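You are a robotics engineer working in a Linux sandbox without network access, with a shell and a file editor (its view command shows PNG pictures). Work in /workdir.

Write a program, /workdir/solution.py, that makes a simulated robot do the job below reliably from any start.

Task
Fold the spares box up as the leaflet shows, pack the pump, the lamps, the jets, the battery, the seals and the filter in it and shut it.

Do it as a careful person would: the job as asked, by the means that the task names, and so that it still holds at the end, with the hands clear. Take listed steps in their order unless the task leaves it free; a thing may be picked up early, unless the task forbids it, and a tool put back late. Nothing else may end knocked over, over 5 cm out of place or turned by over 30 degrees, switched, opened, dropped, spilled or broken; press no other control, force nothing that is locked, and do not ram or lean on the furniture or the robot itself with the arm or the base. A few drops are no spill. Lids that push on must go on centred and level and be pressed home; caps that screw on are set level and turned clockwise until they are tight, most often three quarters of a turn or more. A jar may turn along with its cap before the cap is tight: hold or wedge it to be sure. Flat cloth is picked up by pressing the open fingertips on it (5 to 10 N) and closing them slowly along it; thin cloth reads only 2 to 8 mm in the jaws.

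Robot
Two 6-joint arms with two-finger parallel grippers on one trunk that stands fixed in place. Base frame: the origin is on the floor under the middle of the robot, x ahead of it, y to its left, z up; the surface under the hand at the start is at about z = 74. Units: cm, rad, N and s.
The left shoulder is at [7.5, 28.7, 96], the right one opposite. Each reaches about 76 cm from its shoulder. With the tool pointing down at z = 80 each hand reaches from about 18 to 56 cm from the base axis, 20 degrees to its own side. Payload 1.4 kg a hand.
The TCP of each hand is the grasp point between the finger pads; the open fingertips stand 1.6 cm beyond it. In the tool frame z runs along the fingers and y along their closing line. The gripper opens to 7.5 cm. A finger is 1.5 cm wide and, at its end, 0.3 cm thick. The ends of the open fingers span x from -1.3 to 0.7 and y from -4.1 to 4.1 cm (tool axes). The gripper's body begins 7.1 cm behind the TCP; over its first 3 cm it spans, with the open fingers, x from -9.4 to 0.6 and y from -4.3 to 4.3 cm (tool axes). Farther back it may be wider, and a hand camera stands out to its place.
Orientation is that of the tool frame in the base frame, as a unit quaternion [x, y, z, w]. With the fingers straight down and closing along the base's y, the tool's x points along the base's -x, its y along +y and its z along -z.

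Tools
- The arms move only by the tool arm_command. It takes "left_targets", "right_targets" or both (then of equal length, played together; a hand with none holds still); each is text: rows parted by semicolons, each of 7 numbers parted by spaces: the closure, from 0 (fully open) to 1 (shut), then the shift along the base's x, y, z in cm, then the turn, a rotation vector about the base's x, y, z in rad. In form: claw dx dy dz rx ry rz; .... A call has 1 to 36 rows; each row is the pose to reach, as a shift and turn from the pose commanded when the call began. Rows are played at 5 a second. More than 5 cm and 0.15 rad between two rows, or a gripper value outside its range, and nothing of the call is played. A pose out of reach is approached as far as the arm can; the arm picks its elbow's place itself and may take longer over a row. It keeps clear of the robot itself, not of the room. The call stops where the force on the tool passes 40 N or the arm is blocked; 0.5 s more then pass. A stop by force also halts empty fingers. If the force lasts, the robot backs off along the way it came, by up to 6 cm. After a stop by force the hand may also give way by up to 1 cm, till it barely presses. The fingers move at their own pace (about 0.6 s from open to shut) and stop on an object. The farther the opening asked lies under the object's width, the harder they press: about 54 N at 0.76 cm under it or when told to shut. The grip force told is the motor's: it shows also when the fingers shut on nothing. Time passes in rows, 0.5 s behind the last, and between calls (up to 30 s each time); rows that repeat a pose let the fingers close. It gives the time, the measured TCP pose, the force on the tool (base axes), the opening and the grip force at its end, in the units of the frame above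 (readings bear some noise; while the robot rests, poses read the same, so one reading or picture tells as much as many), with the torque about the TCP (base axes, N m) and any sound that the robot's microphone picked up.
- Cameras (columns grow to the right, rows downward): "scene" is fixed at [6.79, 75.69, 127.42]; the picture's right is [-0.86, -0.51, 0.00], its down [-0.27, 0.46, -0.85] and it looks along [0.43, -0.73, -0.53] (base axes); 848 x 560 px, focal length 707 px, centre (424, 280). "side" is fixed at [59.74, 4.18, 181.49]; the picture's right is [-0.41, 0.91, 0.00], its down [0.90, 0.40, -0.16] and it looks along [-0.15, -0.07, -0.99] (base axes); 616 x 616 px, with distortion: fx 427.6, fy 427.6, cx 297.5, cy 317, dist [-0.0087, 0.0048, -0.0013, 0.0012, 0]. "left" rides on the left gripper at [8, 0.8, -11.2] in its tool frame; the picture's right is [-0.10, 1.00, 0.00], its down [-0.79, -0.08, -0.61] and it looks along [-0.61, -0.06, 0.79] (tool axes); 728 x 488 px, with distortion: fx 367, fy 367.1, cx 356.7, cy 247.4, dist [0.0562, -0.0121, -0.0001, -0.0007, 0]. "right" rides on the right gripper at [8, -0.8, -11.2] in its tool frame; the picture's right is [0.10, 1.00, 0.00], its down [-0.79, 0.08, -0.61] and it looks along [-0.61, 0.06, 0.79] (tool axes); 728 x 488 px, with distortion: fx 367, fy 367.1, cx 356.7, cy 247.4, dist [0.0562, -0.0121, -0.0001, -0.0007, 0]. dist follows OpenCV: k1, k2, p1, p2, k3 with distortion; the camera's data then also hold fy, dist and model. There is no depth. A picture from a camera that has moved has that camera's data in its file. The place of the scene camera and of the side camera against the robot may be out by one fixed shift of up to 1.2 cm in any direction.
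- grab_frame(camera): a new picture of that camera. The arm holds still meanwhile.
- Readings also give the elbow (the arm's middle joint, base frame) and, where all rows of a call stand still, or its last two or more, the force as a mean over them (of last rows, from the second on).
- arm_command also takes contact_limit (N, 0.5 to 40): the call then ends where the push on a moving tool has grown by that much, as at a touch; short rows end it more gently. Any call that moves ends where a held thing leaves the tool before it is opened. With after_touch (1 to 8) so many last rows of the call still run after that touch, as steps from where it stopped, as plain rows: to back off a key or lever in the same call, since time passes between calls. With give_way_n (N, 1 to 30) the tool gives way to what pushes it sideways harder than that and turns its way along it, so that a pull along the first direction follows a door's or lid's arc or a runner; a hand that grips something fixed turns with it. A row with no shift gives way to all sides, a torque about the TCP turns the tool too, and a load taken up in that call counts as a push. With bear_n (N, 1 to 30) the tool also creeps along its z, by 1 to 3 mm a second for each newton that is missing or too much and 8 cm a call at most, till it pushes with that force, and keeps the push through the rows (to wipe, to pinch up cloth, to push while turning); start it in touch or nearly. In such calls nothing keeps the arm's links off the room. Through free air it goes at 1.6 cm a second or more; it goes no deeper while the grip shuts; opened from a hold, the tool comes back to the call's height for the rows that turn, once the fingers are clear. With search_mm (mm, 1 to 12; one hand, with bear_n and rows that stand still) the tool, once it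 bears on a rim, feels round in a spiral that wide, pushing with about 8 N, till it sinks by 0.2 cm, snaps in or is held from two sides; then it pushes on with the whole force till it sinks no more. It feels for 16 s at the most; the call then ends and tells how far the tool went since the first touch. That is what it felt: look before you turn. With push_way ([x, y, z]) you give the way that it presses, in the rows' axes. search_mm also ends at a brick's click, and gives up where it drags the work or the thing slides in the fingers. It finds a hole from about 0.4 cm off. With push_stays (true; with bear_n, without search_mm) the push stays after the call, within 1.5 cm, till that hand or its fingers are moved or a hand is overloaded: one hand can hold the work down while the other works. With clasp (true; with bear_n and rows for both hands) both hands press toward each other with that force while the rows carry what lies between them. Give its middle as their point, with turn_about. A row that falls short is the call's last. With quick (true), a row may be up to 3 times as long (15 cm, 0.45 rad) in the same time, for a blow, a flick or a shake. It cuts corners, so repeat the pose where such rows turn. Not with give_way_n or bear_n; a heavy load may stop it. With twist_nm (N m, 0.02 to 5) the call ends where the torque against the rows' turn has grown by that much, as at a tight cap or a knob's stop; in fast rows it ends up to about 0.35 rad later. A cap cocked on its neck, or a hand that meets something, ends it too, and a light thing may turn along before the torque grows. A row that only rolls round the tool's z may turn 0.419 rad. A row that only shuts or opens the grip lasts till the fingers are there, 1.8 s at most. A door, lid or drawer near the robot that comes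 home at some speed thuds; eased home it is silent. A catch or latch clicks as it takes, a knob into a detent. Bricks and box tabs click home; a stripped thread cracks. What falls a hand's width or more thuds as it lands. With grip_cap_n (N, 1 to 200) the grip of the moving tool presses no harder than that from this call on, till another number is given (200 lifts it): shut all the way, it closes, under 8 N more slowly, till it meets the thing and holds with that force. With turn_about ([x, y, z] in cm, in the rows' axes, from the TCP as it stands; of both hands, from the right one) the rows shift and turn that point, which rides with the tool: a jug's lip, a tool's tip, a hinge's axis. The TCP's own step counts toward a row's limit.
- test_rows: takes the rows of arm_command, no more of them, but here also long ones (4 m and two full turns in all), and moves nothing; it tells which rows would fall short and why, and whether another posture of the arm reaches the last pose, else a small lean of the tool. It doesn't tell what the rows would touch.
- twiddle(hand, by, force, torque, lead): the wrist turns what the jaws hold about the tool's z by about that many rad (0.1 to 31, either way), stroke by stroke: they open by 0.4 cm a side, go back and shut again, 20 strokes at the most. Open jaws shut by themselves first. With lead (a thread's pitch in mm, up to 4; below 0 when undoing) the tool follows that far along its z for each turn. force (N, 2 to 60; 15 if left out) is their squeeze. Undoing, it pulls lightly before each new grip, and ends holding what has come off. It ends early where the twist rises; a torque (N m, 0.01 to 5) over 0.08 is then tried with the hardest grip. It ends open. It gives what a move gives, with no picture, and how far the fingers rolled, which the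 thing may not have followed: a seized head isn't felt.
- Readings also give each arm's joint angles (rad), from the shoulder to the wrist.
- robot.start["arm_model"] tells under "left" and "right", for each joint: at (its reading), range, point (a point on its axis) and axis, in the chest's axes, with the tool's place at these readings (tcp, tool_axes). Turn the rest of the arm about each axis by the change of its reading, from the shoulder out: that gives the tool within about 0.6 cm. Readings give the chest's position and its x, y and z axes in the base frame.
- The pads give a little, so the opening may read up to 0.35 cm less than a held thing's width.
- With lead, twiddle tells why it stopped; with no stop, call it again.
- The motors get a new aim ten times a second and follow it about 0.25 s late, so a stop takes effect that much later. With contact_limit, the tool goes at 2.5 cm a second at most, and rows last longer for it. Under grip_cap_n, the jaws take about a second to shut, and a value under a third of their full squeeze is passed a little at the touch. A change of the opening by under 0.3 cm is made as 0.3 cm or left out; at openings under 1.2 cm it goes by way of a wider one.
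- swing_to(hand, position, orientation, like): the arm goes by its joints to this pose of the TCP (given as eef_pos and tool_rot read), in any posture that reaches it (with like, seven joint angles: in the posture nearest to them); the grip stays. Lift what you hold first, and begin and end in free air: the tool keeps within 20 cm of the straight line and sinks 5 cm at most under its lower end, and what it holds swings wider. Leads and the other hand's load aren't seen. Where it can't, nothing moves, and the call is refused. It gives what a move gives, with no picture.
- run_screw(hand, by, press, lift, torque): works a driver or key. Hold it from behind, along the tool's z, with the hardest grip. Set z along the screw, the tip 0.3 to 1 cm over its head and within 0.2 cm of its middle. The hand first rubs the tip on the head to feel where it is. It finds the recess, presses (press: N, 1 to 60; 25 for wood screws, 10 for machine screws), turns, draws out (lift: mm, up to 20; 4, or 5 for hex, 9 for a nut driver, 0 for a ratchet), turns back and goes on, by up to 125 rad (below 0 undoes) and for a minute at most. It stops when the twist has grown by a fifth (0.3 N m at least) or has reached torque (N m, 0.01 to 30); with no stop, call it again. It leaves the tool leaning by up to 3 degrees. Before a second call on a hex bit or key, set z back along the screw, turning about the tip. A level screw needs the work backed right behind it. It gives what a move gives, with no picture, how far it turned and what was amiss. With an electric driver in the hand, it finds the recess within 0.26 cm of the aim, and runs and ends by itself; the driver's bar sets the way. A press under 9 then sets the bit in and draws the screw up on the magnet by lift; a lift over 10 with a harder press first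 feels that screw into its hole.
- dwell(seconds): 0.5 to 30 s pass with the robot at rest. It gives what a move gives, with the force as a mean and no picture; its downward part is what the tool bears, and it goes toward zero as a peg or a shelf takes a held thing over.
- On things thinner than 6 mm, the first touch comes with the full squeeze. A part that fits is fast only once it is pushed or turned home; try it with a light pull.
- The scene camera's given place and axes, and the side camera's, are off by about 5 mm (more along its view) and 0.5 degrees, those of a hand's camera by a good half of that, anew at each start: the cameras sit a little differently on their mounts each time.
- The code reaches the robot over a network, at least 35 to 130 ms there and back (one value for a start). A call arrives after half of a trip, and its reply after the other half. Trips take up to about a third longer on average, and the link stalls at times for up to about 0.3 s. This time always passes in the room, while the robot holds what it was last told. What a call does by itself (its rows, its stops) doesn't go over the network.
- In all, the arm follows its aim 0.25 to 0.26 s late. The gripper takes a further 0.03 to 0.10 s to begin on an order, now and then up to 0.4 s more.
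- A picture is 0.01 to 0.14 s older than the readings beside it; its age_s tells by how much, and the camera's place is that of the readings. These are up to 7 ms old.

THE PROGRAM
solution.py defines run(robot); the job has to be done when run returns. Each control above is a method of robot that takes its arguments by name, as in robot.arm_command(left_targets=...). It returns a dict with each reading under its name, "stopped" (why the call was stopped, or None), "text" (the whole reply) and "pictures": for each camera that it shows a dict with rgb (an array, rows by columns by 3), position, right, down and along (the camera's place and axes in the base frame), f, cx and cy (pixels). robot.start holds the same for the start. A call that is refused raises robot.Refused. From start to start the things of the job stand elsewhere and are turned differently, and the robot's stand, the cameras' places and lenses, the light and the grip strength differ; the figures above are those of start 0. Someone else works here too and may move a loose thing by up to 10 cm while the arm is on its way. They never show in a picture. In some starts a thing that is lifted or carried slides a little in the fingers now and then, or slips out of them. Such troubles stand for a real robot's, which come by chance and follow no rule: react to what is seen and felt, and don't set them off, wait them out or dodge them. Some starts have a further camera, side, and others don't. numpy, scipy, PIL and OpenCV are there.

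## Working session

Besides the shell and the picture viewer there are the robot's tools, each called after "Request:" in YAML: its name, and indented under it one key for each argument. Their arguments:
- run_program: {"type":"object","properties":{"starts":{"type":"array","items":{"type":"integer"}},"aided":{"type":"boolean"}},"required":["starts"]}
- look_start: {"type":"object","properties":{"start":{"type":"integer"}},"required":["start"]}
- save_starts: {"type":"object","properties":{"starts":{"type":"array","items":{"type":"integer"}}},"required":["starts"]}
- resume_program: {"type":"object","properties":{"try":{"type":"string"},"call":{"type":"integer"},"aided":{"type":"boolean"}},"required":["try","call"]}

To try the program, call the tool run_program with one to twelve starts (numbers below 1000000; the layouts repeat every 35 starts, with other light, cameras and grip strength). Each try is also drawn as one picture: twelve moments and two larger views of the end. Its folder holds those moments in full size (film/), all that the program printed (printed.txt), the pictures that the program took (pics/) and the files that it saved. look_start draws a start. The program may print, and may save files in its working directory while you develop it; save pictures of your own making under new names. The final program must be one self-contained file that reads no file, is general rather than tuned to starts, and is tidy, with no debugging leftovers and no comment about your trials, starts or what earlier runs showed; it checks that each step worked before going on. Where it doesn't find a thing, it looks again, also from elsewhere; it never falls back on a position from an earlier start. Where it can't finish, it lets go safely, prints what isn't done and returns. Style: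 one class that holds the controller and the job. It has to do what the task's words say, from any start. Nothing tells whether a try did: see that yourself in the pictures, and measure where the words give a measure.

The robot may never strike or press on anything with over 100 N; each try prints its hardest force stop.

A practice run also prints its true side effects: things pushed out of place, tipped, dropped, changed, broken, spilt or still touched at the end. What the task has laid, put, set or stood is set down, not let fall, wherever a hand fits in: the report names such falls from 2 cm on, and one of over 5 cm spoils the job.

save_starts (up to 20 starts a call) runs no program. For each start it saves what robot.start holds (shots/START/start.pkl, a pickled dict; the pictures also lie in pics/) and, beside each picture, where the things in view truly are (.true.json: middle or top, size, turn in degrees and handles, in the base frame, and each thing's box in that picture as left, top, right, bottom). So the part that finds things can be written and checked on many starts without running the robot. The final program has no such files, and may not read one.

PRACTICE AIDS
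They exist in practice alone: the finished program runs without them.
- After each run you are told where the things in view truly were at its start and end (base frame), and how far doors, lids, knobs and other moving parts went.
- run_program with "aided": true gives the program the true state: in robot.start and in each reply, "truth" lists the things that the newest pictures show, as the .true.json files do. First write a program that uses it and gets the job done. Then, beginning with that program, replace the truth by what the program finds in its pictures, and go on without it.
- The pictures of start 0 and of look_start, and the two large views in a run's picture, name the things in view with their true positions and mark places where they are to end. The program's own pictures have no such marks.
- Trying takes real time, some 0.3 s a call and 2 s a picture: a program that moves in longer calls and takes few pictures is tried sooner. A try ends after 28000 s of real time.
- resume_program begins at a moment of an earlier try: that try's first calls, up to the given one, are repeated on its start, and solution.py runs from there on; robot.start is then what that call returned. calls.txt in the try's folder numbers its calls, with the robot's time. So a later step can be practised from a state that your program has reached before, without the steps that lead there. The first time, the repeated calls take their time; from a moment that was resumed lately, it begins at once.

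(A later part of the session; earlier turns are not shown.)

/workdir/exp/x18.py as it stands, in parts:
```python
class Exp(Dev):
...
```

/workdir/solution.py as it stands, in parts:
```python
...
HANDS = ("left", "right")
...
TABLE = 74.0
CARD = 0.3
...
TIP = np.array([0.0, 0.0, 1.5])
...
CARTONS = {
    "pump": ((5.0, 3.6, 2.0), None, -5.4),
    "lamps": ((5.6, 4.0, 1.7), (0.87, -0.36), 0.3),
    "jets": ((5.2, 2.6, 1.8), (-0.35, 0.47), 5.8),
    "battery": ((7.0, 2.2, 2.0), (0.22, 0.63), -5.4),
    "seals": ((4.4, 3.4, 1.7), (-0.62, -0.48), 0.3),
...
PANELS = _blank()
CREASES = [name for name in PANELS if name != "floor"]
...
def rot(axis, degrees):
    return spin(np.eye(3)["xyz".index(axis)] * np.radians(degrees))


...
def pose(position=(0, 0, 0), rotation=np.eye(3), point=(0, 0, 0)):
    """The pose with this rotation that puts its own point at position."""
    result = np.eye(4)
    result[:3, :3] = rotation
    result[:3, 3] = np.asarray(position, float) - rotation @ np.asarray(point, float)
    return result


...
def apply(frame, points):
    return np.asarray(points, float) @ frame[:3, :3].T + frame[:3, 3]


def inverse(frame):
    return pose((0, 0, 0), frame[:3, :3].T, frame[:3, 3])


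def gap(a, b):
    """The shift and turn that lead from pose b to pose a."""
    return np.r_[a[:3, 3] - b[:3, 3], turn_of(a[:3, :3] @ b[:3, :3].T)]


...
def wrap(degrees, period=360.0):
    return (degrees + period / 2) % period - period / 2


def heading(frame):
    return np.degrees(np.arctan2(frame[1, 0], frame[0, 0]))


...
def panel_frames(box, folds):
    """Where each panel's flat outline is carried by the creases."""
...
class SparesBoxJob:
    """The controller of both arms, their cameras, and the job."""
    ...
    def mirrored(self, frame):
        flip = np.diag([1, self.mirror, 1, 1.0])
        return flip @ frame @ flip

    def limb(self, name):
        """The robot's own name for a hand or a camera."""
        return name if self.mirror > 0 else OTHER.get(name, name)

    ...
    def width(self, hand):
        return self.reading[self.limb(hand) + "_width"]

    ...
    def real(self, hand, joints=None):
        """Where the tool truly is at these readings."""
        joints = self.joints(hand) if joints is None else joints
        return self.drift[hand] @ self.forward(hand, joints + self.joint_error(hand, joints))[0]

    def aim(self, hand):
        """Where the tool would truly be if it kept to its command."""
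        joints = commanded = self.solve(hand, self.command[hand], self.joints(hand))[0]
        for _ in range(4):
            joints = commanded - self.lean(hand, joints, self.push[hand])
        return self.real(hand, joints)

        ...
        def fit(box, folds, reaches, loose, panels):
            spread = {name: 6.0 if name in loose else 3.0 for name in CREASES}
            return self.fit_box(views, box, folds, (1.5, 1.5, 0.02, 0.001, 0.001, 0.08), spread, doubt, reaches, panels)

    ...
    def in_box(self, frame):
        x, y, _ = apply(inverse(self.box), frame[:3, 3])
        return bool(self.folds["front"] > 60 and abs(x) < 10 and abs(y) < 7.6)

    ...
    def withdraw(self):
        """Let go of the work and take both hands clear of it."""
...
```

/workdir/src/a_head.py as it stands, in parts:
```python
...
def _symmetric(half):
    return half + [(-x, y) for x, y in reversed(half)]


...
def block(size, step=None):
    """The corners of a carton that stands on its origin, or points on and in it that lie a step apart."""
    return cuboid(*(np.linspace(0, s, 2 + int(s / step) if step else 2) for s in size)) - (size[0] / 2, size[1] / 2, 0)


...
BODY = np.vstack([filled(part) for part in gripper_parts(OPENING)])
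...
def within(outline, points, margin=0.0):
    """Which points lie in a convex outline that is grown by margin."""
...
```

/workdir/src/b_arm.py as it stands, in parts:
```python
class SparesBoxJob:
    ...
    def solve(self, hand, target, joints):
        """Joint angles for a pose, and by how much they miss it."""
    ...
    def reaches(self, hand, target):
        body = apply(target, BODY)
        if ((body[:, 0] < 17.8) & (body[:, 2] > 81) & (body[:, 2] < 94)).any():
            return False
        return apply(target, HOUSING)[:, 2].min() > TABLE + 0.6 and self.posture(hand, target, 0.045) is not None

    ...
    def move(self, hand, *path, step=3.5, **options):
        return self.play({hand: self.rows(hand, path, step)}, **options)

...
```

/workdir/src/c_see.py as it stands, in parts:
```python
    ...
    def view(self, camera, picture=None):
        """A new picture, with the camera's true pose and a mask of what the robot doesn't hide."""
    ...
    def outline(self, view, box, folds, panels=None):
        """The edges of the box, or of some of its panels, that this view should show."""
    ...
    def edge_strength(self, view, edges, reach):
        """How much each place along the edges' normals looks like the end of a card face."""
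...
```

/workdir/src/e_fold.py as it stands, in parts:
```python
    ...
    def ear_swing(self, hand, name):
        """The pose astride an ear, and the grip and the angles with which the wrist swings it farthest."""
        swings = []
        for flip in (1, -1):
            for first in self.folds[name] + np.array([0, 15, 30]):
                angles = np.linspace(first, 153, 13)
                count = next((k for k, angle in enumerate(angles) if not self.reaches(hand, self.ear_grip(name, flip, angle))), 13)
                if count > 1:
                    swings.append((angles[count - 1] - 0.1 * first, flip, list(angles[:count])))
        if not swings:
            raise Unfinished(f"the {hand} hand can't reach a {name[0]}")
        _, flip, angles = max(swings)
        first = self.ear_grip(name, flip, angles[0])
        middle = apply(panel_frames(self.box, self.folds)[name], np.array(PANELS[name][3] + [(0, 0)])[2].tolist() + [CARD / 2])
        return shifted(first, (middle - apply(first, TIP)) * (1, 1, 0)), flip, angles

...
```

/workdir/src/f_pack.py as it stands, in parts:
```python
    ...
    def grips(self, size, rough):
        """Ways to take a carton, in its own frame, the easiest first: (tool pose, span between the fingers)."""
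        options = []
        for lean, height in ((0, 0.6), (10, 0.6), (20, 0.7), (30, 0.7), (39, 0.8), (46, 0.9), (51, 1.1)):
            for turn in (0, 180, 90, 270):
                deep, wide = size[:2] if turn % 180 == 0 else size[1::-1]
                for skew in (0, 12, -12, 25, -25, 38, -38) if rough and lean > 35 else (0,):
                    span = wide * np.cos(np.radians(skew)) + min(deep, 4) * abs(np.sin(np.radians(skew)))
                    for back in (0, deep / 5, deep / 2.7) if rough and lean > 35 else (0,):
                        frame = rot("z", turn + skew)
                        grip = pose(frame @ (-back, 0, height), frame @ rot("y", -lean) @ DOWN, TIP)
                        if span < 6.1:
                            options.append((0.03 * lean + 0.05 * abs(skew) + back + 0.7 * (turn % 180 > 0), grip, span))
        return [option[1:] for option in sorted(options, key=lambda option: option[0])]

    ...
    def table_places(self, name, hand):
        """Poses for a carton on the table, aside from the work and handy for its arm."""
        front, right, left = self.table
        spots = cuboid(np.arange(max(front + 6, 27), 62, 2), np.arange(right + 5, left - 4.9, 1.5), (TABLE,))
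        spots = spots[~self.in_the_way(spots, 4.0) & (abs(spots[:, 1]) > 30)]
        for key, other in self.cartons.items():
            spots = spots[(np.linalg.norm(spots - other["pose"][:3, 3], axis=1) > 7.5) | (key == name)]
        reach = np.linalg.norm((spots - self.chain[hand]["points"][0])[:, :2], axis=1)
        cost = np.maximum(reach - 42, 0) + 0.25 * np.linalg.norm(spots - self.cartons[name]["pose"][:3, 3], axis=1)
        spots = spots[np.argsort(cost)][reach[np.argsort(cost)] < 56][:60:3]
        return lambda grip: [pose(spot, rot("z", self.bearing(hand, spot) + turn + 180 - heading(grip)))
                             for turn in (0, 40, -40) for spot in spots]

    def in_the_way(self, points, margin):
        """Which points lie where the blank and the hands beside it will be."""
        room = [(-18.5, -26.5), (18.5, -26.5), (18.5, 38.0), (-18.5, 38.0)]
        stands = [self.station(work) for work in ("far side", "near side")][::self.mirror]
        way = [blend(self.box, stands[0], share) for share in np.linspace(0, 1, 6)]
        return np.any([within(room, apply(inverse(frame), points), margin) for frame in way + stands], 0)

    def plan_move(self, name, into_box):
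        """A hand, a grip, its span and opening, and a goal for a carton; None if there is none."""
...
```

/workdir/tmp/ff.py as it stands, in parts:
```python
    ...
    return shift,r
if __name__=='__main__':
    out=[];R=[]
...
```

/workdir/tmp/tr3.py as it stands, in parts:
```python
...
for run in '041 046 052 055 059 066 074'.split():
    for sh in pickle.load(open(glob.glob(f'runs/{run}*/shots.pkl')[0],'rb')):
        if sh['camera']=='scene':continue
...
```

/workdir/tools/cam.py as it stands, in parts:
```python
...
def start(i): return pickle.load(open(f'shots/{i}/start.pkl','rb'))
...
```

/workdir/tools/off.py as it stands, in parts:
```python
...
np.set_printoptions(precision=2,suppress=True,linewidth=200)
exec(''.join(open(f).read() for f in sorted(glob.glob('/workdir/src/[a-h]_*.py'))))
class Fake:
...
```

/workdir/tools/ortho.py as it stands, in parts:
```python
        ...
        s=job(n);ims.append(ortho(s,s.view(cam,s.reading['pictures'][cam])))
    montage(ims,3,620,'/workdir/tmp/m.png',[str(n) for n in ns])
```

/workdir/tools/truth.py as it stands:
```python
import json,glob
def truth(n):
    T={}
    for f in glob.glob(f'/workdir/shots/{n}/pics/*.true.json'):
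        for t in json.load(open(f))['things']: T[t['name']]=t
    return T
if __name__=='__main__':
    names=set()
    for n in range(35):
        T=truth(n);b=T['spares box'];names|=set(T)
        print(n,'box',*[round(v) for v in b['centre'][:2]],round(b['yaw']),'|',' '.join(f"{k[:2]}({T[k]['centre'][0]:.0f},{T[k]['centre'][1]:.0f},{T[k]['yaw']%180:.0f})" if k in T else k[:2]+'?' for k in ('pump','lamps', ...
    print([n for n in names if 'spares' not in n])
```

```bash
cd /workdir && python3 - <<'EOF'
p='/workdir/src/e_fold.py';t=open(p).read()
t=t.replace('''        middle = apply(panel_frames(self.box, self.folds)[name], np.array(PANELS[name][3] + [(0, 0)])[2].tolist() + [CARD / 2])
''','''        middle = apply(panel_frames(self.box, self.folds)[name], (name[1] * 14.2, PANELS[name][3][2][1], CARD / 2))
''')
open(p,'w').write(t)
EOF
cat > src/z_dev.py <<'EOF'

# ======================================================================= development only
import pickle, base64, zlib, time, traceback, sys
np.set_printoptions(precision=2, suppress=True, linewidth=200)
_dbg = open("dbg.txt", "w")
def say(*a):
    print(*[round(float(x), 2) if isinstance(x, (float, np.floating)) else x for x in a], file=_dbg, flush=True)

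KEYS = {"right side": ("side", 1), "left side": ("side", -1), "right front ear": ("front ear", 1), "left front ear": ("front ear", -1),
        "right back ear": ("back ear", 1), "left back ear": ("back ear", -1), "front wall": "front", "wall top": "top", "inner wall": "inner",
        "back wall": "back", "lid": "lid", "lid flap": "flap", "right lid wing": ("wing", 1), "left lid wing": ("wing", -1)}
def short(k):
    return k if isinstance(k, str) else {"side": "S", "front ear": "F", "back ear": "B", "wing": "W"}[k[0]] + "+-"[k[1] < 0]

class Spy:
    def __init__(s, robot, n=0):
        s._r, s.n, s.start, s.Refused, s.grabs, s.t = robot, n, robot.start, robot.Refused, 0, 0
        s.truth = {t["name"]: t for t in robot.start.get("truth", [])}
        s.fresh = set(s.truth)
    def __getattr__(s, name):
        f = getattr(s._r, name)
        def call(**kw):
            s.n += 1
            try:
                r = f(**kw)
            except s.Refused as e:
                say("REFUSED", name, e); raise
            s.t = r.get("t", s.t)
            if name == "grab_frame":
                s.grabs += 1
                s.truth.update({t["name"]: t for t in r.get("truth", [])})
                s.fresh |= {t["name"] for t in r.get("truth", [])}
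            else:
                s.fresh = set()
            for l in r["text"].split("\n"):
                if any(w in l for w in ("sound", "click", "hear", "thud", "short", "out of reach")): say("   !", s.n, l[:200])
            if r.get("stopped") and "contact_limit" not in kw: say("   ! stopped", s.n, s.where(), r["stopped"][:110])
            return r
        return call
    def where(s):
        f, names = sys._getframe(), []
        while f:
            if f.f_code.co_name not in ("call", "where", "play", "move", "move_both", "logged"): names.append(f.f_code.co_name)
            f = f.f_back
        return "<".join(names[:3])

def traced(name):
    def logged(s, *a, **k):
        say(f" {s.robot.n} t={s.robot.t:.0f} {name}", *[short(x) for x in a if isinstance(x, (str, tuple)) and isinstance(x[0], str)])
        return getattr(SparesBoxJob, name)(s, *a, **k)
    return logged

class Dev(SparesBoxJob):
    SKIP = ("robot", "shots")
    def __init__(s, robot, state=None):
        s.done = 0
        if state is None:
            super().__init__(Spy(robot))
        else:
            d = pickle.loads(zlib.decompress(base64.b64decode(state)))
            s.robot = Spy(robot, d.pop("_n")); s.__dict__.update(d)
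        s.shots = []
    def state(s):
        d = {k: v for k, v in s.__dict__.items() if k not in s.SKIP}
        d["reading"] = {k: v for k, v in s.reading.items() if k not in ("pictures", "truth")}
        d["_n"] = s.robot.n
        return pickle.dumps(d)
    def ck(s, name):
        open(f"ck_{name}.pkl", "wb").write(s.state())
    def true_box(s):
        b = s.robot.truth["spares box"]
        f = pose((*b["centre"][:2], TABLE), rot("z", b["yaw"]))
        return f if s.mirror > 0 else s.mirrored(f) @ pose(rotation=rot("z", 180))
    def true_folds(s, fresh=True):
        d = {KEYS[k[11:]]: t["now"] for k, t in s.robot.truth.items() if "now" in t and (k in s.robot.fresh or not fresh)}
        return {k if isinstance(k, str) else (k[0], k[1] * s.mirror): v for k, v in d.items()}
    def angles(s):
        return " ".join(f"{short(k)}={v:.0f}" for k, v in s.true_folds().items() if abs(v) > 0.5)
    def tell(s, hand, tag="", point=TIP):
        if tag.endswith("!"): s.pic(hand)
        back = inverse(s.box); at = apply(back @ s.real(hand), point)
        say(f"    {s.robot.n}", tag, hand[0], "at", at, "lag", apply(back @ s.aim(hand), point) - at,
            "F", back[:3, :3] @ (np.array(s.reading[s.limb(hand) + "_contact_force"]) * (1, s.mirror, 1)), "w", s.width(hand), "|", s.angles())
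    def pic(s, camera):
        return s.robot.grab_frame(camera=s.limb(camera))
    def track(s, views, unsure):
        s.fit = super().track(views, unsure)
        if s.fit["share"] < 0.5: say("    weak fit", s.fit["share"], s.fit["hits"])
        return s.fit
    def look(s, hand, *unsure):
        shot = {"n": s.robot.n, "grab": s.robot.grabs, "call": ("look", hand, *unsure), "state": s.state()}
        s.shots.append(shot); c = time.process_time()
        views = super().look(hand, *unsure)
        line = f"  {shot['n']} look {hand[0]} ({s.box[0,3]:.1f},{s.box[1,3]:.1f},{heading(s.box):.0f}) sh {s.fit['share']:.2f}/{s.fit['hits']}"
        tip = apply(s.real(hand), TIP); d = tip - apply(inverse(s.drift[hand]), tip)
        line += f" dr {d[0]:.1f},{d[1]:.1f},{d[2]:.1f}"
        true = s.true_folds(); shot["true"] = true
        if "spares box" in s.robot.fresh:
            e = gap(s.box, s.true_box()); shot["true box"] = s.true_box()
            line += f" err {e[0]:.1f},{e[1]:.1f},{np.degrees(e[5]):.1f}"
        names = [k for k in CREASES if k in unsure or abs(true.get(k, s.folds[k]) - s.folds[k]) > 4 or (k in ("top", "inner") and "front" in unsure) or (k == "lid" and "back" in unsure)]
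        say(line, *[f"{short(k)}={s.folds[k]:.0f}" + (f"({true[k]:.0f})" if k in true else "") for k in names], f"cpu {time.process_time() - c:.1f}" * (time.process_time() - c > 4))
        return views
    def carton_error(s, name):
        c, t = s.cartons[name], s.robot.truth.get(name)
        text = f"{name}({c['pose'][0,3]:.1f},{c['pose'][1,3]:.1f}) m{c['misfit']:.2f}" + " edge" * (c["size"] != CARTONS[name][0])
        if t and name in s.robot.fresh:
            text += f" e({c['pose'][0,3] - t['centre'][0]:.1f},{c['pose'][1,3] - s.mirror * t['centre'][1]:.1f},{wrap(heading(c['pose']) - s.mirror * t['yaw'], 180):.0f})"
        return text
    def note_cartons(s, views, names=CARTONS):
        s.shots.append({"n": s.robot.n, "grab": s.robot.grabs - len(views), "call": ("note", [v["camera"] for v in views], list(names)), "state": s.state()})
        seen = super().note_cartons(views, names)
        say(f"  {s.robot.n} see", *[s.carton_error(n) if n in seen else n + "?" for n in names])
        return seen
    def calibrate(s, sightings):
        r = super().calibrate(sightings)
        say("  calib", len(sightings), "res", np.linalg.norm(r, axis=1).round(1), "lens", *[s.lens_error[h][:3, 3] for h in HANDS])
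        return r
    def find_table(s, views):
        r = super().find_table(views); say("  table", np.array(r), "mirror", s.mirror, "box", s.box[:2, 3], heading(s.box)); return r
    def close_in(s, name, into_box):
        p = super().close_in(name, into_box)
        say(f"  plan {name} {p['hand']} lean {np.degrees(np.arccos(min(1, -p['grip'][2, 2]))):.0f} span {p['span']:.1f} open {p['opening']:.1f} goal", p["goal"][:2, 3], "in" * s.in_box(p["goal"]))
        return p
    def steps(s):
        for k, (title, step) in enumerate(super().steps()):
            if k >= s.done:
                if k >= s.last: return
                s.done = k; s.ck(k); say(f"== {k} {title} call {s.robot.n} t {s.robot.t:.0f}")
                yield title, step
    last = 99
    def exp(s):
        for title, step in s.steps():
            step()
        s.done += 1; s.ck(s.done); say(f"== {s.done} end call {s.robot.n} t {s.robot.t:.0f}")
        if s.last == 99: s.withdraw()
for _n in ("pry", "crease", "tilt", "roll_front", "slide", "carry", "lift_lid", "push_back_up", "lower_lid", "search"):
    setattr(Dev, _n, traced(_n))
EOF
cat > tools/build.py <<'EOF'
"""build.py [exp.py|- [ck.pkl|RUN:STEP] [last=N]] : no args -> the final program"""
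import sys,glob,base64,zlib,pickle
parts=sorted(glob.glob('src/[a-h]_*.py'))
txt=''.join(open(f).read() for f in parts)
args=[a for a in sys.argv[1:] if '=' not in a];opts=[a for a in sys.argv[1:] if '=' in a]
if args:
    txt+=open('src/z_dev.py').read()
    st=None
    if len(args)>1:
        f=args[1]
        if ':' in f:
            r,k=f.split(':');f=glob.glob(f'runs/{r}_*')[0]+f'/ck_{k}.pkl'
        raw=open(f,'rb').read();st=base64.b64encode(zlib.compress(raw)).decode();print('resume',f.split('/ck')[0],'call',pickle.loads(raw)['_n'])
    txt+='\nSTATE = %r\n'%st+(open(args[0]).read() if args[0]!='-' else 'class Exp(Dev): pass\n')
    txt+=''.join(f'Exp.{o}\n' for o in opts)
    txt+='''
def run(robot):
    s = Exp(robot, STATE)
    try:
        s.exp()
    except Exception:
        say("".join(traceback.format_exc().splitlines(True)[-14:])); print(traceback.format_exc()[-150:])
    s.ck('end')
    pickle.dump({"grabs": s.robot.grabs, "shots": s.shots}, open("shots.pkl", "wb"))
'''
else:
    txt+='\n\ndef run(robot):\n    SparesBoxJob(robot).run()\n'
open('solution.py','w').write(txt);compile(txt,'solution.py','exec');print(len(txt.split('\n')),'lines')
EOF
cat > tools/log.sh <<'EOF'
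#!/bin/bash
# log.sh [NNN] [from-step] [width]
R=$(ls -d runs/*|tail -1); [ -n "$1" ] && R=$(ls -d runs/$1*)
echo $R; grep -v "^ *[~^]*$" $R/dbg.txt | sed -E 's/ +/ /g' | sed -n "${2:+/^== $2 /,\$}p" | cut -c1-${3:-190}; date
EOF
python3 tools/build.py - last=2; python3 -m pyflakes solution.py 2>/dev/null | head; python3 tools/truth.py
```

```text
1958 lines
0 box 49 -3 12 | pu(39,40,14) la(67,22,175) je(44,35,6) ba(47,-29,62) se(32,-30,102) fi(57,-44,20)
1 box 44 -2 -2 | pu(28,37,110) la(47,41,151) je(59,39,72) ba(62,-29,51) se(39,-31,42) fi(53,-47,138)
2 box 44 -4 0 | pu(41,38,5) la(56,43,124) je(56,32,2) ba(28,-23,171) se(67,-32,64) fi(40,-29,48)
3 box 43 12 1 | pu(71,43,136) la(44,57,38) je(60,52,144) ba(40,-32,125) se(37,-21,42) fi(50,-16,114)
4 box 48 1 -35 | pu(37,29,52) la(52,40,10) je(70,52,2) ba(49,-38,122) se(35,-21,91) fi(51,-29,84)
5 box 53 1 17 | pu(42,40,146) la(68,32,72) je(30,24,87) ba(57,-28,148) se(54,-40,106) fi(70,-24,3)
6 box 46 -2 33 | pu(35,44,47) la(47,34,33) je(43,42,107) ba(43,-37,143) se(64,-38,0) fi(64,-22,54)
7 box 44 -2 -2 | pu(70,34,91) la(42,38,175) je(31,36,61) ba(65,-43,40) se(53,-44,135) fi(45,-30,163)
8 box 45 -8 45 | pu(36,27,63) la(58,24,148) je(55,43,149) ba(36,-43,2) se(37,-35,64) fi(51,-33,167)
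9 box 46 -10 -31 | pu(41,30,97) la(39,22,35) je(40,47,74) ba(58,-39,176) se(36,-32,133) fi(46,-49,131)
10 box 35 1 -9 | pu(65,42,88) la(22,36,100) je(49,41,124) ba(48,-24,131) se(23,-26,124) fi(32,-39,49)
11 box 29 -8 7 | pu(45,24,14) la(23,39,55) je(58,35,174) ba(51,-44,166) se(43,-37,58) fi(37,-31,169)
12 box 50 11 146 | pu(32,30,19) la(43,39,114) je(59,40,71) ba(30,-27,12) se(52,-27,39) fi(69,-27,84)
13 box 42 7 169 | pu(40,34,89) la(45,53,16) je(64,32,118) ba(69,-26,88) se(50,-30,172) fi(34,-35,140)
14 box 46 -4 15 | pu(53,30,133) la(69,39,93) je(71,30,70) ba(54,-38,2) se(34,-34,45) fi(44,-43,138)
15 box 36 -16 -2 | pu(34,37,48) la(24,40,9) je(31,23,63) ba(24,-47,164) se(22,-38,92) fi(39,-46,31)
16 box 34 -18 -17 | pu(45,26,17) la(32,34,62) je(40,38,167) ba(37,-55,119) se(27,-49,4) fi(58,-26,15)
17 box 42 -6 -19 | pu(37,35,154) la(50,42,179) je(60,36,48) ba(70,-21,163) se(52,-44,175) fi(35,-36,58)
18 box 48 3 11 | pu(38,46,113) la(58,53,78) je(55,44,157) ba(46,-23,32) se(53,-30,82) fi(45,-37,39)
19 box 43 -10 -16 | pu(72,33,21) la(29,16,128) je(40,43,64) ba(54,-41,31) se(28,-33,132) fi(53,-33,71)
20 box 48 -16 -5 | pu(51,31,119) la(59,26,9) je(72,34,99) ba(64,-42,115) se(47,-50,42) fi(71,-38,171)
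21 box 50 6 32 | pu(57,52,44) la(46,55,23) je(65,43,34) ba(74,-18,146) se(50,-24,152) fi(72,4,79)
22 box 47 9 -6 | pu(40,54,78) la(56,48,115) je(75,33,77) ba(66,-11,132) se(67,-21,116) fi(47,-30,133)
23 box 47 -1 -3 | pu(29,28,81) la(41,54,174) je(29,42,42) ba(32,-24,160) se(32,-38,108) fi(46,-25,1)
24 box 36 10 2 | pu(61,39,53) la(48,45,66) je(29,52,135) ba(33,-22,42) se(64,-27,173) fi(41,-27,166)
25 box 42 -1 -1 | pu(52,45,50) la(41,47,178) je(29,46,125) ba(52,-35,143) se(72,-11,134) fi(60,-30,19)
26 box 49 8 19 | pu(35,45,1) la(50,57,22) je(64,27,73) ba(62,-20,135) se(41,-30,125) fi(68,-28,177)
27 box 40 -15 -13 | pu(30,29,2) la(35,21,67) je(56,26,16) ba(61,-36,168) se(47,-55,153) fi(50,-47,73)
28 box 48 -14 -8 | pu(51,42,10) la(71,16,74) je(40,31,125) ba(55,-43,17) se(42,-48,54) fi(32,-32,133)
29 box 38 4 -30 | pu(47,53,33) la(58,40,90) je(34,36,41) ba(33,-27,79) se(25,-24,31) fi(59,-25,177)
30 box 41 -13 3 | pu(43,43,135) la(43,26,132) je(56,35,62) ba(44,-44,52) se(28,-45,133) fi(59,-34,97)
31 box 40 6 141 | pu(52,29,34) la(42,44,157) je(55,42,126) ba(56,-23,73) se(47,-29,80) fi(53,-33,90)
32 box 49 14 34 | pu(47,56,23) la(54,46,11) je(76,40,58) ba(63,-9,84) se(43,-30,81) fi(67,-20,87)
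33 box 45 10 169 | pu(55,40,55) la(51,48,10) je(41,37,94) ba(36,-36,162) se(33,-28,143) fi(58,-21,89)
34 box 51 -5 -14 | pu(48,40,50) la(69,29,152) je(56,33,126) ba(51,-35,14) se(42,-34,157) fi(62,-32,133)
['pump', 'filter', 'lamps', 'jets', 'battery', 'seals']
```

```bash
cd /workdir && python3 tools/build.py - last=6
```

```text
1958 lines
```

Request:
run_program:
  starts: [10]
  aided: true

```text
start 10: the program ran to its end; ended at 23 s after 27 calls; force stops 0; side effects: none; picture: runs/075_start10/film.png
truly, at the start (base frame, cm): spares box middle [34.9, 1.3, 74.1], turned -9.0 degrees; pump middle [64.8, 42.1, 75.0], turned -92.0 degrees; spares box inside top [34.9, 1.5, 74.3], turned -9.0 degrees; lamps middle [21.8, 36.0, 74.8], turned 100.0 degrees; jets middle [48.6, 41.2, 74.9], turned -56.0 degrees; battery middle [47.7, -23.5, 75.0], turned -49.0 degrees; seals middle [22.6, -26.4, 74.8], turned 124.0 degrees; filter middle [32.2, -39.1, 75.0], turned -131.0 degrees; spares box left back ear middle [23.9, 13.9, 74.1], turned to 0.0 degrees (shut 90.0, open 0.0); spares box back wall middle [36.5, 12.0, 74.1], turned to -0.0 degrees (shut 90.0, open 0.0); spares box left lid wing middle [26.5, 24.3, 74.1], turned to 0.0 degrees (shut 90.0, open 0.0); spares box lid middle [38.1, 22.2, 74.1], turned to 0.0 degrees (shut 90.0, open 0.0); spares box left side middle [22.2, 3.3, 74.1], turned to 0.0 degrees (shut 90.0, open 0.0); spares box lid flap middle [39.6, 32.0, 74.1], turned to 0.0 degrees (shut 90.0, open 0.0); spares box right back ear middle [49.2, 10.0, 74.1], turned to 0.0 degrees (shut 90.0, open 0.0); spares box right lid wing middle [49.7, 20.8, 74.1], turned to 0.0 degrees (shut 90.0, open 0.0)
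truly, at the end (base frame, cm): spares box middle [34.9, 1.3, 74.1], turned -9.0 degrees; pump middle [64.8, 42.1, 75.0], turned -92.0 degrees; spares box inside top [34.9, 1.5, 74.3], turned -9.0 degrees; lamps middle [21.8, 36.0, 74.8], turned 100.0 degrees; jets middle [48.6, 41.2, 74.9], turned -56.0 degrees; battery middle [47.7, -23.5, 75.0], turned -49.0 degrees; seals middle [22.6, -26.4, 74.8], turned 124.0 degrees; filter middle [32.2, -39.1, 75.0], turned -131.0 degrees; spares box lid flap middle [39.6, 32.0, 74.1], turned to 0.0 degrees (shut 90.0, open 0.0); spares box lid middle [38.1, 22.2, 74.1], turned to 0.0 degrees (shut 90.0, open 0.0); spares box left lid wing middle [26.5, 24.3, 74.1], turned to 0.0 degrees (shut 90.0, open 0.0); spares box right lid wing middle [49.7, 20.8, 74.1], turned to 0.0 degrees (shut 90.0, open 0.0); spares box inner wall middle [32.4, -15.2, 74.1], turned to -0.0 degrees (shut 90.0, open 0.0); spares box wall top middle [32.8, -12.3, 74.1], turned to -0.0 degrees (shut 90.0, open 0.0); spares box back wall middle [36.5, 12.0, 74.1], turned to -0.0 degrees (shut 90.0, open 0.0); spares box left back ear middle [23.9, 13.9, 74.1], turned to 0.0 degrees (shut 90.0, open 0.0)
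truly, parts that move: spares box left back ear turns from 90 (shut) to 0 (open) degrees: 0 at the start, 0 to 0 on the way, 0 at the end; spares box back wall turns from 90 (shut) to 0 (open) degrees: -0 at the start, -0 to -0 on the way, -0 at the end; spares box left lid wing turns from 90 (shut) to 0 (open) degrees: 0 at the start, 0 to 0 on the way, 0 at the end; spares box lid turns from 90 (shut) to 0 (open) degrees: 0 at the start, 0 to 0 on the way, 0 at the end; spares box left side turns from 90 (shut) to 0 (open) degrees: 0 at the start, 0 to 0 on the way, 0 at the end; spares box lid flap turns from 90 (shut) to 0 (open) degrees: 0 at the start, 0 to 0 on the way, 0 at the end; spares box right back ear turns from 90 (shut) to 0 (open) degrees: 0 at the start, 0 to 0 on the way, 0 at the end; spares box right lid wing turns from 90 (shut) to 0 (open) degrees: 0 at the start, 0 to 0 on the way, 0 at the end
, *over, target, *then)
                            ~~~~~~~^~~~~~~~~~~~~~~~~~~~~~~
TypeError: can't multiply sequence by non-int of type 'numpy.bool'
```

```bash
cd /workdir && tools/log.sh
```

```text
runs/075_start10
== 0 finding the blank and the cartons call 0 t 0
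 File "solution.py", line 1940, in exp
 step()
 File "solution.py", line 941, in survey
 self.park(hand)
 File "solution.py", line 557, in park
 self.travel(hand, self.home(hand), 0, lowest=12)
 File "solution.py", line 550, in travel
 return self.move(hand, *[here] * self.push[hand].any(), *out, closure, *over, target, *then)
TypeError: can't multiply sequence by non-int of type 'numpy.bool'
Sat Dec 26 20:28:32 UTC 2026
```

```bash
cd /workdir && python3 - <<'EOF'
p='/workdir/src/b_arm.py';t=open(p).read()
t=t.replace('''        return self.move(hand, *[here] * self.push[hand].any(), *out, closure, *over, target, *then)''','''        unload = [here] if self.push[hand].any() else []
        return self.move(hand, *unload, *out, closure, *over, target, *then)''')
open(p,'w').write(t)
EOF
python3 tools/build.py - last=6
```

```text
1959 lines
```

Request:
run_program:
  starts: [10]
  aided: true

```text
start 10: the program ran to its end; ended at 88 s after 65 calls; force stops 0; side effects: none; picture: runs/076_start10/film.png
truly, at the start (base frame, cm): spares box middle [34.9, 1.3, 74.1], turned -9.0 degrees; pump middle [64.8, 42.1, 75.0], turned -92.0 degrees; spares box inside top [34.9, 1.5, 74.3], turned -9.0 degrees; lamps middle [21.8, 36.0, 74.8], turned 100.0 degrees; jets middle [48.6, 41.2, 74.9], turned -56.0 degrees; battery middle [47.7, -23.5, 75.0], turned -49.0 degrees; seals middle [22.6, -26.4, 74.8], turned 124.0 degrees; filter middle [32.2, -39.1, 75.0], turned -131.0 degrees; spares box left back ear middle [23.9, 13.9, 74.1], turned to 0.0 degrees (shut 90.0, open 0.0); spares box back wall middle [36.5, 12.0, 74.1], turned to -0.0 degrees (shut 90.0, open 0.0); spares box left lid wing middle [26.5, 24.3, 74.1], turned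 to 0.0 degrees (shut 90.0, open 0.0); spares box lid middle [38.1, 22.2, 74.1], turned to 0.0 degrees (shut 90.0, open 0.0); spares box left side middle [22.2, 3.3, 74.1], turned to 0.0 degrees (shut 90.0, open 0.0); spares box lid flap middle [39.6, 32.0, 74.1], turned to 0.0 degrees (shut 90.0, open 0.0); spares box right back ear middle [49.2, 10.0, 74.1], turned to 0.0 degrees (shut 90.0, open 0.0); spares box right lid wing middle [49.7, 20.8, 74.1], turned to 0.0 degrees (shut 90.0, open 0.0)
truly, at the end (base frame, cm): spares box middle [34.9, 1.3, 74.1], turned -9.0 degrees; pump middle [64.8, 42.1, 75.0], turned -92.0 degrees; spares box inside top [34.9, 1.5, 74.3], turned -9.0 degrees; lamps middle [21.8, 36.0, 74.8], turned 100.0 degrees; jets middle [48.6, 41.2, 74.9], turned -56.0 degrees; battery middle [42.8, -31.2, 75.0], turned -2.0 degrees; seals middle [22.6, -26.4, 74.8], turned 124.0 degrees; filter middle [32.2, -39.1, 75.0], turned -131.0 degrees; spares box inner wall middle [32.4, -15.2, 74.1], turned to -0.0 degrees (shut 90.0, open 0.0); spares box wall top middle [32.8, -12.3, 74.1], turned to -0.0 degrees (shut 90.0, open 0.0); spares box left front ear middle [20.6, -7.4, 74.1], turned to -0.0 degrees (shut 90.0, open 0.0); spares box front wall middle [33.3, -9.4, 74.1], turned to -0.0 degrees (shut 90.0, open 0.0); spares box right front ear middle [45.9, -11.2, 74.1], turned to -0.0 degrees (shut 90.0, open 0.0); spares box left side middle [22.2, 3.3, 74.1], turned to 0.0 degrees (shut 90.0, open 0.0); spares box right side middle [47.6, -0.6, 74.1], turned to 0.0 degrees (shut 90.0, open 0.0); spares box left back ear middle [23.9, 13.9, 74.1], turned to 0.0 degrees (shut 90.0, open 0.0)
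truly, parts that move: spares box left back ear turns from 90 (shut) to 0 (open) degrees: 0 at the start, 0 to 0 on the way, 0 at the end; spares box back wall turns from 90 (shut) to 0 (open) degrees: -0 at the start, -0 to -0 on the way, -0 at the end; spares box left lid wing turns from 90 (shut) to 0 (open) degrees: 0 at the start, 0 to 0 on the way, 0 at the end; spares box lid turns from 90 (shut) to 0 (open) degrees: 0 at the start, 0 to 0 on the way, 0 at the end; spares box left side turns from 90 (shut) to 0 (open) degrees: 0 at the start, 0 to 0 on the way, 0 at the end; spares box lid flap turns from 90 (shut) to 0 (open) degrees: 0 at the start, 0 to 0 on the way, 0 at the end; spares box right back ear turns from 90 (shut) to 0 (open) degrees: 0 at the start, 0 to 0 on the way, 0 at the end; spares box right lid wing turns from 90 (shut) to 0 (open) degrees: 0 at the start, 0 to 0 on the way, 0 at the end
tion.py", line 1675, in close_in
    raise Unfinished(f"there is no way to take the {name}")
<run_path>.Unfinished: there is no way to take the seals
```

```bash
cd /workdir && tools/log.sh
```

```text
runs/076_start10
== 0 finding the blank and the cartons call 0 t 0
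 calib 20 res [1.9 1.1 2.6 3.9 1.6 1.6 2. 1.6 2.7 1.6 2. 5.4 2.2 1.6 2.4 2.8 2.3 2.1 2.1 4.2] lens [ 0.02 0.16 -0.32] [0.17 0.05 0.14]
 table [ 17.3 -58.8 64.8] mirror 1 box [34.71 1.1 ] -8.71
 48 see pump(64.0,42.7) m0.16 e(-0.8,0.6,0) lamps(21.7,37.3) m0.05 e(-0.1,1.3,-2) jets(48.7,40.8) m0.07 e(0.1,-0.4,-2) battery(47.5,-23.2) m0.09 e(-0.2,0.3,-0) seals(22.7,-26.9) m0.09 e(0.1,
== 1 making room on the table call 48 t 46
 50 see battery(48.0,-23.8) m0.12 e(0.3,-0.3,-0)
 52 see battery(47.7,-23.4) m0.12 e(0.0,0.1,0)
 plan battery right lean 0 span 2.2 open 5.2 goal [ 43. -31.3] 
 62 see battery(42.8,-31.2) m0.04 e(-0.0,0.0,-1)
 65 see seals(21.4,-27.7) m0.25 e(-1.2,-1.3,-5)
 File "solution.py", line 1941, in exp
 step()
 File "solution.py", line 1739, in clear_table
 self.move_carton(next((name for name in names if self.plan_move(name, False)), names[0]), False)
 File "solution.py", line 1693, in move_carton
 plan = self.close_in(name, into_box)
 File "solution.py", line 1929, in close_in
 p = super().close_in(name, into_box)
 File "solution.py", line 1675, in close_in
 raise Unfinished(f"there is no way to take the {name}")
<run_path>.Unfinished: there is no way to take the seals
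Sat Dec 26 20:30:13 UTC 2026
```

```bash
cd /workdir && cat > tools/rep.py <<'EOF'
"""replay helpers: load(run, ck) -> job ; shot(run, n) -> job ready to repeat the look at call n"""
import sys,os,json,glob,pickle,numpy as np,cv2
from PIL import Image
os.chdir('/workdir/tmp')
np.set_printoptions(precision=2,suppress=True,linewidth=200)
exec(''.join(open(f).read() for f in sorted(glob.glob('/workdir/src/[a-h]_*.py'))))
def rdir(run): return glob.glob('/workdir/runs/%03d_*'%int(run))[0]
class Tape:
    class Refused(Exception): pass
    def __init__(s,run,k=0):
        R=rdir(run);n=pickle.load(open(R+'/shots.pkl','rb'))['grabs']
        F=sorted(glob.glob(R+'/pics/*.png'),key=lambda f:int(f.split('/')[-1].split('_')[0]))
        s.files=F[len(F)-n:];s.k=k
        st=int(R.split('start')[-1]);p=f'/workdir/shots/{st}/start.pkl'
        if os.path.exists(p): s.start=pickle.load(open(p,'rb'))
    def grab_frame(s,camera):
        f=s.files[s.k];s.k+=1;assert f.endswith(camera+'.png'),(f,camera)
        d=json.load(open(f[:-4]+'.json'));d['rgb']=np.array(Image.open(f).convert('RGB'));return {'pictures':{camera:d}}
    def arm_command(s,**k): raise RuntimeError('would move')
def restore(raw,robot):
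    s=SparesBoxJob.__new__(SparesBoxJob);s.__dict__.update(pickle.loads(raw));s.robot=robot;return s
def load(run,ck='end'): return restore(open(f'{rdir(run)}/ck_{ck}.pkl','rb').read(),Tape(run))
def shots(run): return pickle.load(open(rdir(run)+'/shots.pkl','rb'))['shots']
def shot(run,n):
    h=[h for h in shots(run) if h['n']==n][0]
    return restore(h['state'],Tape(run,h['grab'])),h
def overlay(s,v,box,folds):
    im=v['rgb'][...,::-1].astype(np.uint8).copy()
    im[v['clear']<0.5]=im[v['clear']<0.5]//2+np.array([60,0,0],np.uint8)
    e=s.outline(v,box,folds)
    if len(e['pixels']):
        st,_=s.edge_strength(v,e,2);st=st.max(1)
        for p,f,k in zip(e['pixels'],e['free'],st):
            cv2.circle(im,(int(round(p[0])),int(round(p[1]))),2 if v['camera'] in HANDS else 1,((0,255,0) if k>0.2 else (0,0,255)) if f else ((255,255,0) if k>0.13 else (255,0,255)),-1)
    return im
def side_by_side(ims,name='m'):
    h=max(i.shape[0] for i in ims)
    cv2.imwrite(f'/workdir/tmp/{name}.png',np.hstack([cv2.copyMakeBorder(i,0,h-i.shape[0],0,0,0) for i in ims]))
if __name__=='__main__':
    s,h=shot(sys.argv[1],int(sys.argv[2]));kind,hand,*unsure=h['call']
    s.drift[hand]=np.eye(4);views=[s.view(c) for c in (hand,'scene')]
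    f=s.track(views,unsure);print(unsure,f['share'],f['hits'],f['box'][:2,3],heading(f['box']),'true',h.get('true box',np.eye(4))[:2,3])
    print({k:(round(s.folds[k]),round(v),h.get('true',{}).get(k)) for k,v in f['folds'].items() if abs(v)>3 or k in unsure})
    side_by_side([overlay(s,v,f['box'],f['folds']) for v in views])
EOF
cat > tmp/a.py <<'EOF'
import sys;sys.path.insert(0,'/workdir/tools')
from rep import *
s=load(76)
print(s.chain['right']['range'],s.chain['right']['points'][0])
c=s.cartons['seals'];print(c['pose'][:3,3],heading(c['pose']))
for p in (c['pose'],pose((22.6,-26.4,74),rot('z',124))):
  print()
  for grip,span in s.grips(c['size'],False):
    T=p@grip
    body=apply(T,BODY);ch=((body[:, 0] < 17.8) & (body[:, 2] > 81) & (body[:, 2] < 94)).any()
    q,miss=s.solve('right',T,np.array([0.3,0.7,1.4,0.8,1.57,0]))
    if -grip[2,2]>0.8: print(round(np.degrees(np.arccos(-grip[2,2]))),round(heading(T)),span,'chest',ch,'reach',s.reaches('right',T),q,round(miss,2))
EOF
python3 tmp/a.py
```

```text
[[-2.58  3.02]
 [-1.54  2.06]
 [ 0.03  3.05]
 [-1.54  1.54]
 [ 0.03  3.11]
 [-2.06  2.06]] [  5.99 -30.01  91.91]
[ 21.37 -27.66  74.  ] 118.82051992652264

0 -61 3.4 chest True reach False [ 0.44  0.03  2.86  0.25  1.57 -1.64] 0.0
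0 119 3.4 chest True reach False [-0.09  0.13  2.75  0.27  1.57  0.98] 0.0
10 -61 3.4 chest True reach False [ 0.22  0.03  2.82  0.34  1.4  -1.85] 0.0
10 119 3.4 chest True reach False [0.08 0.03 2.82 0.22 1.73 1.14] 0.0
20 -61 3.4 chest True reach False [ 0.03  0.1   2.74  0.46  1.26 -2.06] 0.14
20 119 3.4 chest True reach False [ 0.28 -0.01  2.87  0.21  1.91  1.34] 0.0
0 29 4.4 chest True reach False [-0.03 -0.12  2.99  0.26  1.57  2.06] 11.27
0 -151 4.4 chest True reach False [ 0.23  0.19  2.66  0.29  1.57 -0.27] 0.0
30 -61 3.4 chest True reach False [-0.12  0.23  2.64  0.59  1.15 -2.06] 4.19
30 119 3.4 chest True reach False [0.5  0.04 2.87 0.24 2.09 1.56] 0.0
10 29 4.4 chest True reach False [0.07 0.01 2.84 0.45 1.64 2.06] 13.44
10 -151 4.4 chest True reach False [ 0.18  0.03  2.83  0.12  1.51 -0.32] 0.0
20 29 4.4 chest True reach False [0.14 0.15 2.68 0.64 1.69 2.06] 15.14
20 -151 4.4 chest True reach False [ 0.1  -0.12  2.99 -0.05  1.44 -0.38] 0.0
30 29 4.4 chest True reach False [0.19 0.31 2.52 0.82 1.73 2.06] 16.54
30 -151 4.4 chest True reach False [-0.02 -0.25  3.05 -0.21  1.32 -0.46] 4.49

0 -56 3.4 chest True reach False [ 0.47  0.07  2.81  0.26  1.57 -1.69] 0.0
0 124 3.4 chest True reach False [-0.    0.17  2.69  0.28  1.57  0.98] 0.0
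10 -56 3.4 chest True reach False [ 0.28  0.08  2.77  0.35  1.4  -1.89] 0.0
10 124 3.4 chest True reach False [0.15 0.08 2.77 0.22 1.73 1.12] 0.0
20 -56 3.4 chest True reach False [ 0.11  0.15  2.68  0.47  1.26 -2.06] 0.5
20 124 3.4 chest True reach False [0.33 0.03 2.82 0.2  1.91 1.29] 0.0
0 34 4.4 chest True reach False [ 0.05 -0.05  2.94  0.25  1.57  2.06] 10.99
0 -146 4.4 chest True reach False [ 0.29  0.23  2.6   0.31  1.57 -0.3 ] 0.0
30 -56 3.4 chest True reach False [-0.03  0.27  2.58  0.62  1.15 -2.06] 4.26
30 124 3.4 chest True reach False [0.53 0.07 2.83 0.21 2.09 1.5 ] 0.0
10 34 4.4 chest True reach False [0.14 0.06 2.78 0.45 1.65 2.06] 13.04
10 -146 4.4 chest True reach False [ 0.24  0.08  2.77  0.12  1.51 -0.35] 0.0
20 34 4.4 chest True reach False [0.21 0.19 2.62 0.65 1.7  2.06] 14.72
20 -146 4.4 chest True reach False [ 0.16 -0.05  2.93 -0.06  1.43 -0.41] 0.0
30 34 4.4 chest True reach False [0.26 0.35 2.46 0.84 1.74 2.06] 16.14
30 -146 4.4 chest True reach False [ 0.06 -0.14  3.05 -0.27  1.31 -0.48] 1.68
```

```bash
cd /workdir && python3 - <<'EOF'
p='/workdir/src/f_pack.py';t=open(p).read()
t=t.replace("for lean, height in ((0, 0.6), (10, 0.6), (20, 0.7), (30, 0.7), (39, 0.8), (46, 0.9), (51, 1.1)):",
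"for lean, height in ((0, 0.6), (10, 0.6), (20, 0.7), (30, 0.7), (39, 0.8), (46, 0.9), (51, 1.1), (-12, 0.6), (-22, 0.7), (-32, 0.8)):")
t=t.replace("options.append((0.03 * lean + ","options.append((0.03 * abs(lean) + ")
t=t.replace("room = [(-18.5, -26.5), (18.5, -26.5), (18.5, 38.0), (-18.5, 38.0)]","room = _symmetric([(11, -25.0), (19, -17.0), (19, 29.0), (11, 37.5)])")
open(p,'w').write(t)
EOF
cat > tmp/a.py <<'EOF'
import sys,time;sys.path.insert(0,'/workdir/tools')
from rep import *
from truth import truth
s=load(76)
for n in range(35):
    T=truth(n);out=[]
    s.cartons={k:{'pose':pose((*T[k]['centre'][:2],74),rot('z',T[k]['yaw'])),'size':CARTONS[k][0],'misfit':0} for k in CARTONS if k in T}
    b=T['spares box'];s.box=pose((*b['centre'][:2],74),rot('z',b['yaw']))
    if abs(b['yaw'])>90:
        F=np.diag([1,-1,1,1.]);s.box=F@s.box@F@pose(rotation=rot('z',180))
        for c in s.cartons.values(): c['pose']=F@c['pose']@F
    import json
    s.table=(max(15,min(b['centre'][0]-20,30)),-55,58)
    for k,c in s.cartons.items():
        t=time.time();p=s.plan_move(k,False);t=time.time()-t
        w=s.in_the_way(apply(c['pose'],block(c['size'])),0).any()
        out.append(f"{k[:2]}{'*'*int(w)}:"+(f"{np.degrees(np.arccos(min(1,-p['grip'][2,2]))):.0f}" if p else 'NONE')+(f'[{t:.0f}s]' if t>2 else ''))
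    print(n,*out)
EOF
python3 tmp/a.py
```

```text
0 pu*:0 la:30 je*:0 ba*:0 se:0 fi:10
1 pu*:0 la:0 je:0 ba:20 se:0 fi:10
2 pu*:0 la:0 je*:10 ba*:0 se:30 fi*:0
3 pu:NONE la:NONE je:39 ba:0 se*:0 fi*:0
4 pu*:0 la*:0 je:51 ba:0 se*:0 fi:0
5 pu*:0 la:39 je*:0 ba:10 se:0 fi:39
6 pu:0 la*:0 je:0 ba:0 se:30 fi*:30
7 pu:39 la*:0 je*:0 ba:39 se:10 fi:0
8 pu*:0 la*:10 je:10 ba:0 se:0 fi*:0
9 pu*:0 la*:0 je:0 ba:10 se*:0 fi:0
10 pu:30 la*:32 je:0 ba*:0 se:22 fi:0
11 pu*:0 la:22 je*:10 ba:0 se:0 fi*:0
12 pu*:0 la:0 je:0 ba*:0 se*:0 fi:39
13 pu*:0 la:0 je:32 ba:46 se*:0 fi*:0
14 pu*:0 la:39 je:39 ba:0 se:0 fi:0
15 pu*:0 la:22 je*:0 ba:22 se*:22 fi:0
16 pu*:0 la*:0 je*:0 ba:0 se:12 fi:10
17 pu*:0 la:0 je:20 ba:39 se:0 fi:0
18 pu:0 la:30 je:10 ba*:0 se:0 fi:0
19 pu:46 la*:0 je:0 ba:0 se*:0 fi*:0
20 pu*:0 la*:20 je:46 ba:39 se:0 fi:39
21 pu:20 la:0 je:30 ba:51 se*:0 fi*:51
22 pu:0 la*:0 je:51 ba*:46 se:39 fi:0
23 pu*:0 la:0 je:0 ba*:0 se:0 fi*:0
24 pu:20 la*:0 je:0 ba*:0 se:30 fi:0
25 pu:0 la:0 je:0 ba:0 se:51 fi:20
26 pu*:0 la:10 je*:30 ba*:30 se:0 fi:30
27 pu*:0 la*:0 je*:10 ba:20 se:0 fi:0
28 pu:0 la*:46 je*:0 ba:10 se:0 fi*:0
29 pu:0 la*:0 je*:0 ba*:0 se*:12 fi:10
30 pu:0 la*:0 je*:0 ba:0 se:0 fi*:0
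31 pu*:0 la:0 je:0 ba*:0 se*:0 fi*:0
32 pu:20 la*:10 je:51 ba*:46 se:0 fi:39
33 pu:10 la:0 je*:0 ba*:0 se*:0 fi*:0
34 pu*:0 la*:39 je*:0 ba:0 se:0 fi:20
```

```bash
cd /workdir && python3 - <<'EOF'
p='/workdir/src/f_pack.py';t=open(p).read()
t=t.replace('''        room = _symmetric([(11, -25.0), (19, -17.0), (19, 29.0), (11, 37.5)])
''','''        if self.folds["back"] > 30:
            return within(_symmetric([(13, -14.0), (13, 26.0)]), apply(inverse(self.box), points), margin)
        room = _symmetric([(11, -25.0), (19, -17.0), (19, 29.0), (11, 37.5)])
''')
t=t.replace("spots = spots[~self.in_the_way(spots, 4.0) & (abs(spots[:, 1]) > 30)]","spots = spots[~self.in_the_way(spots, 4.0) & ((abs(spots[:, 1]) > 32) | (spots[:, 0] < 44))]")
open(p,'w').write(t)
EOF
python3 tools/build.py - 076:end last=6
```

```text
resume runs/076_start10 call 65
1961 lines
```

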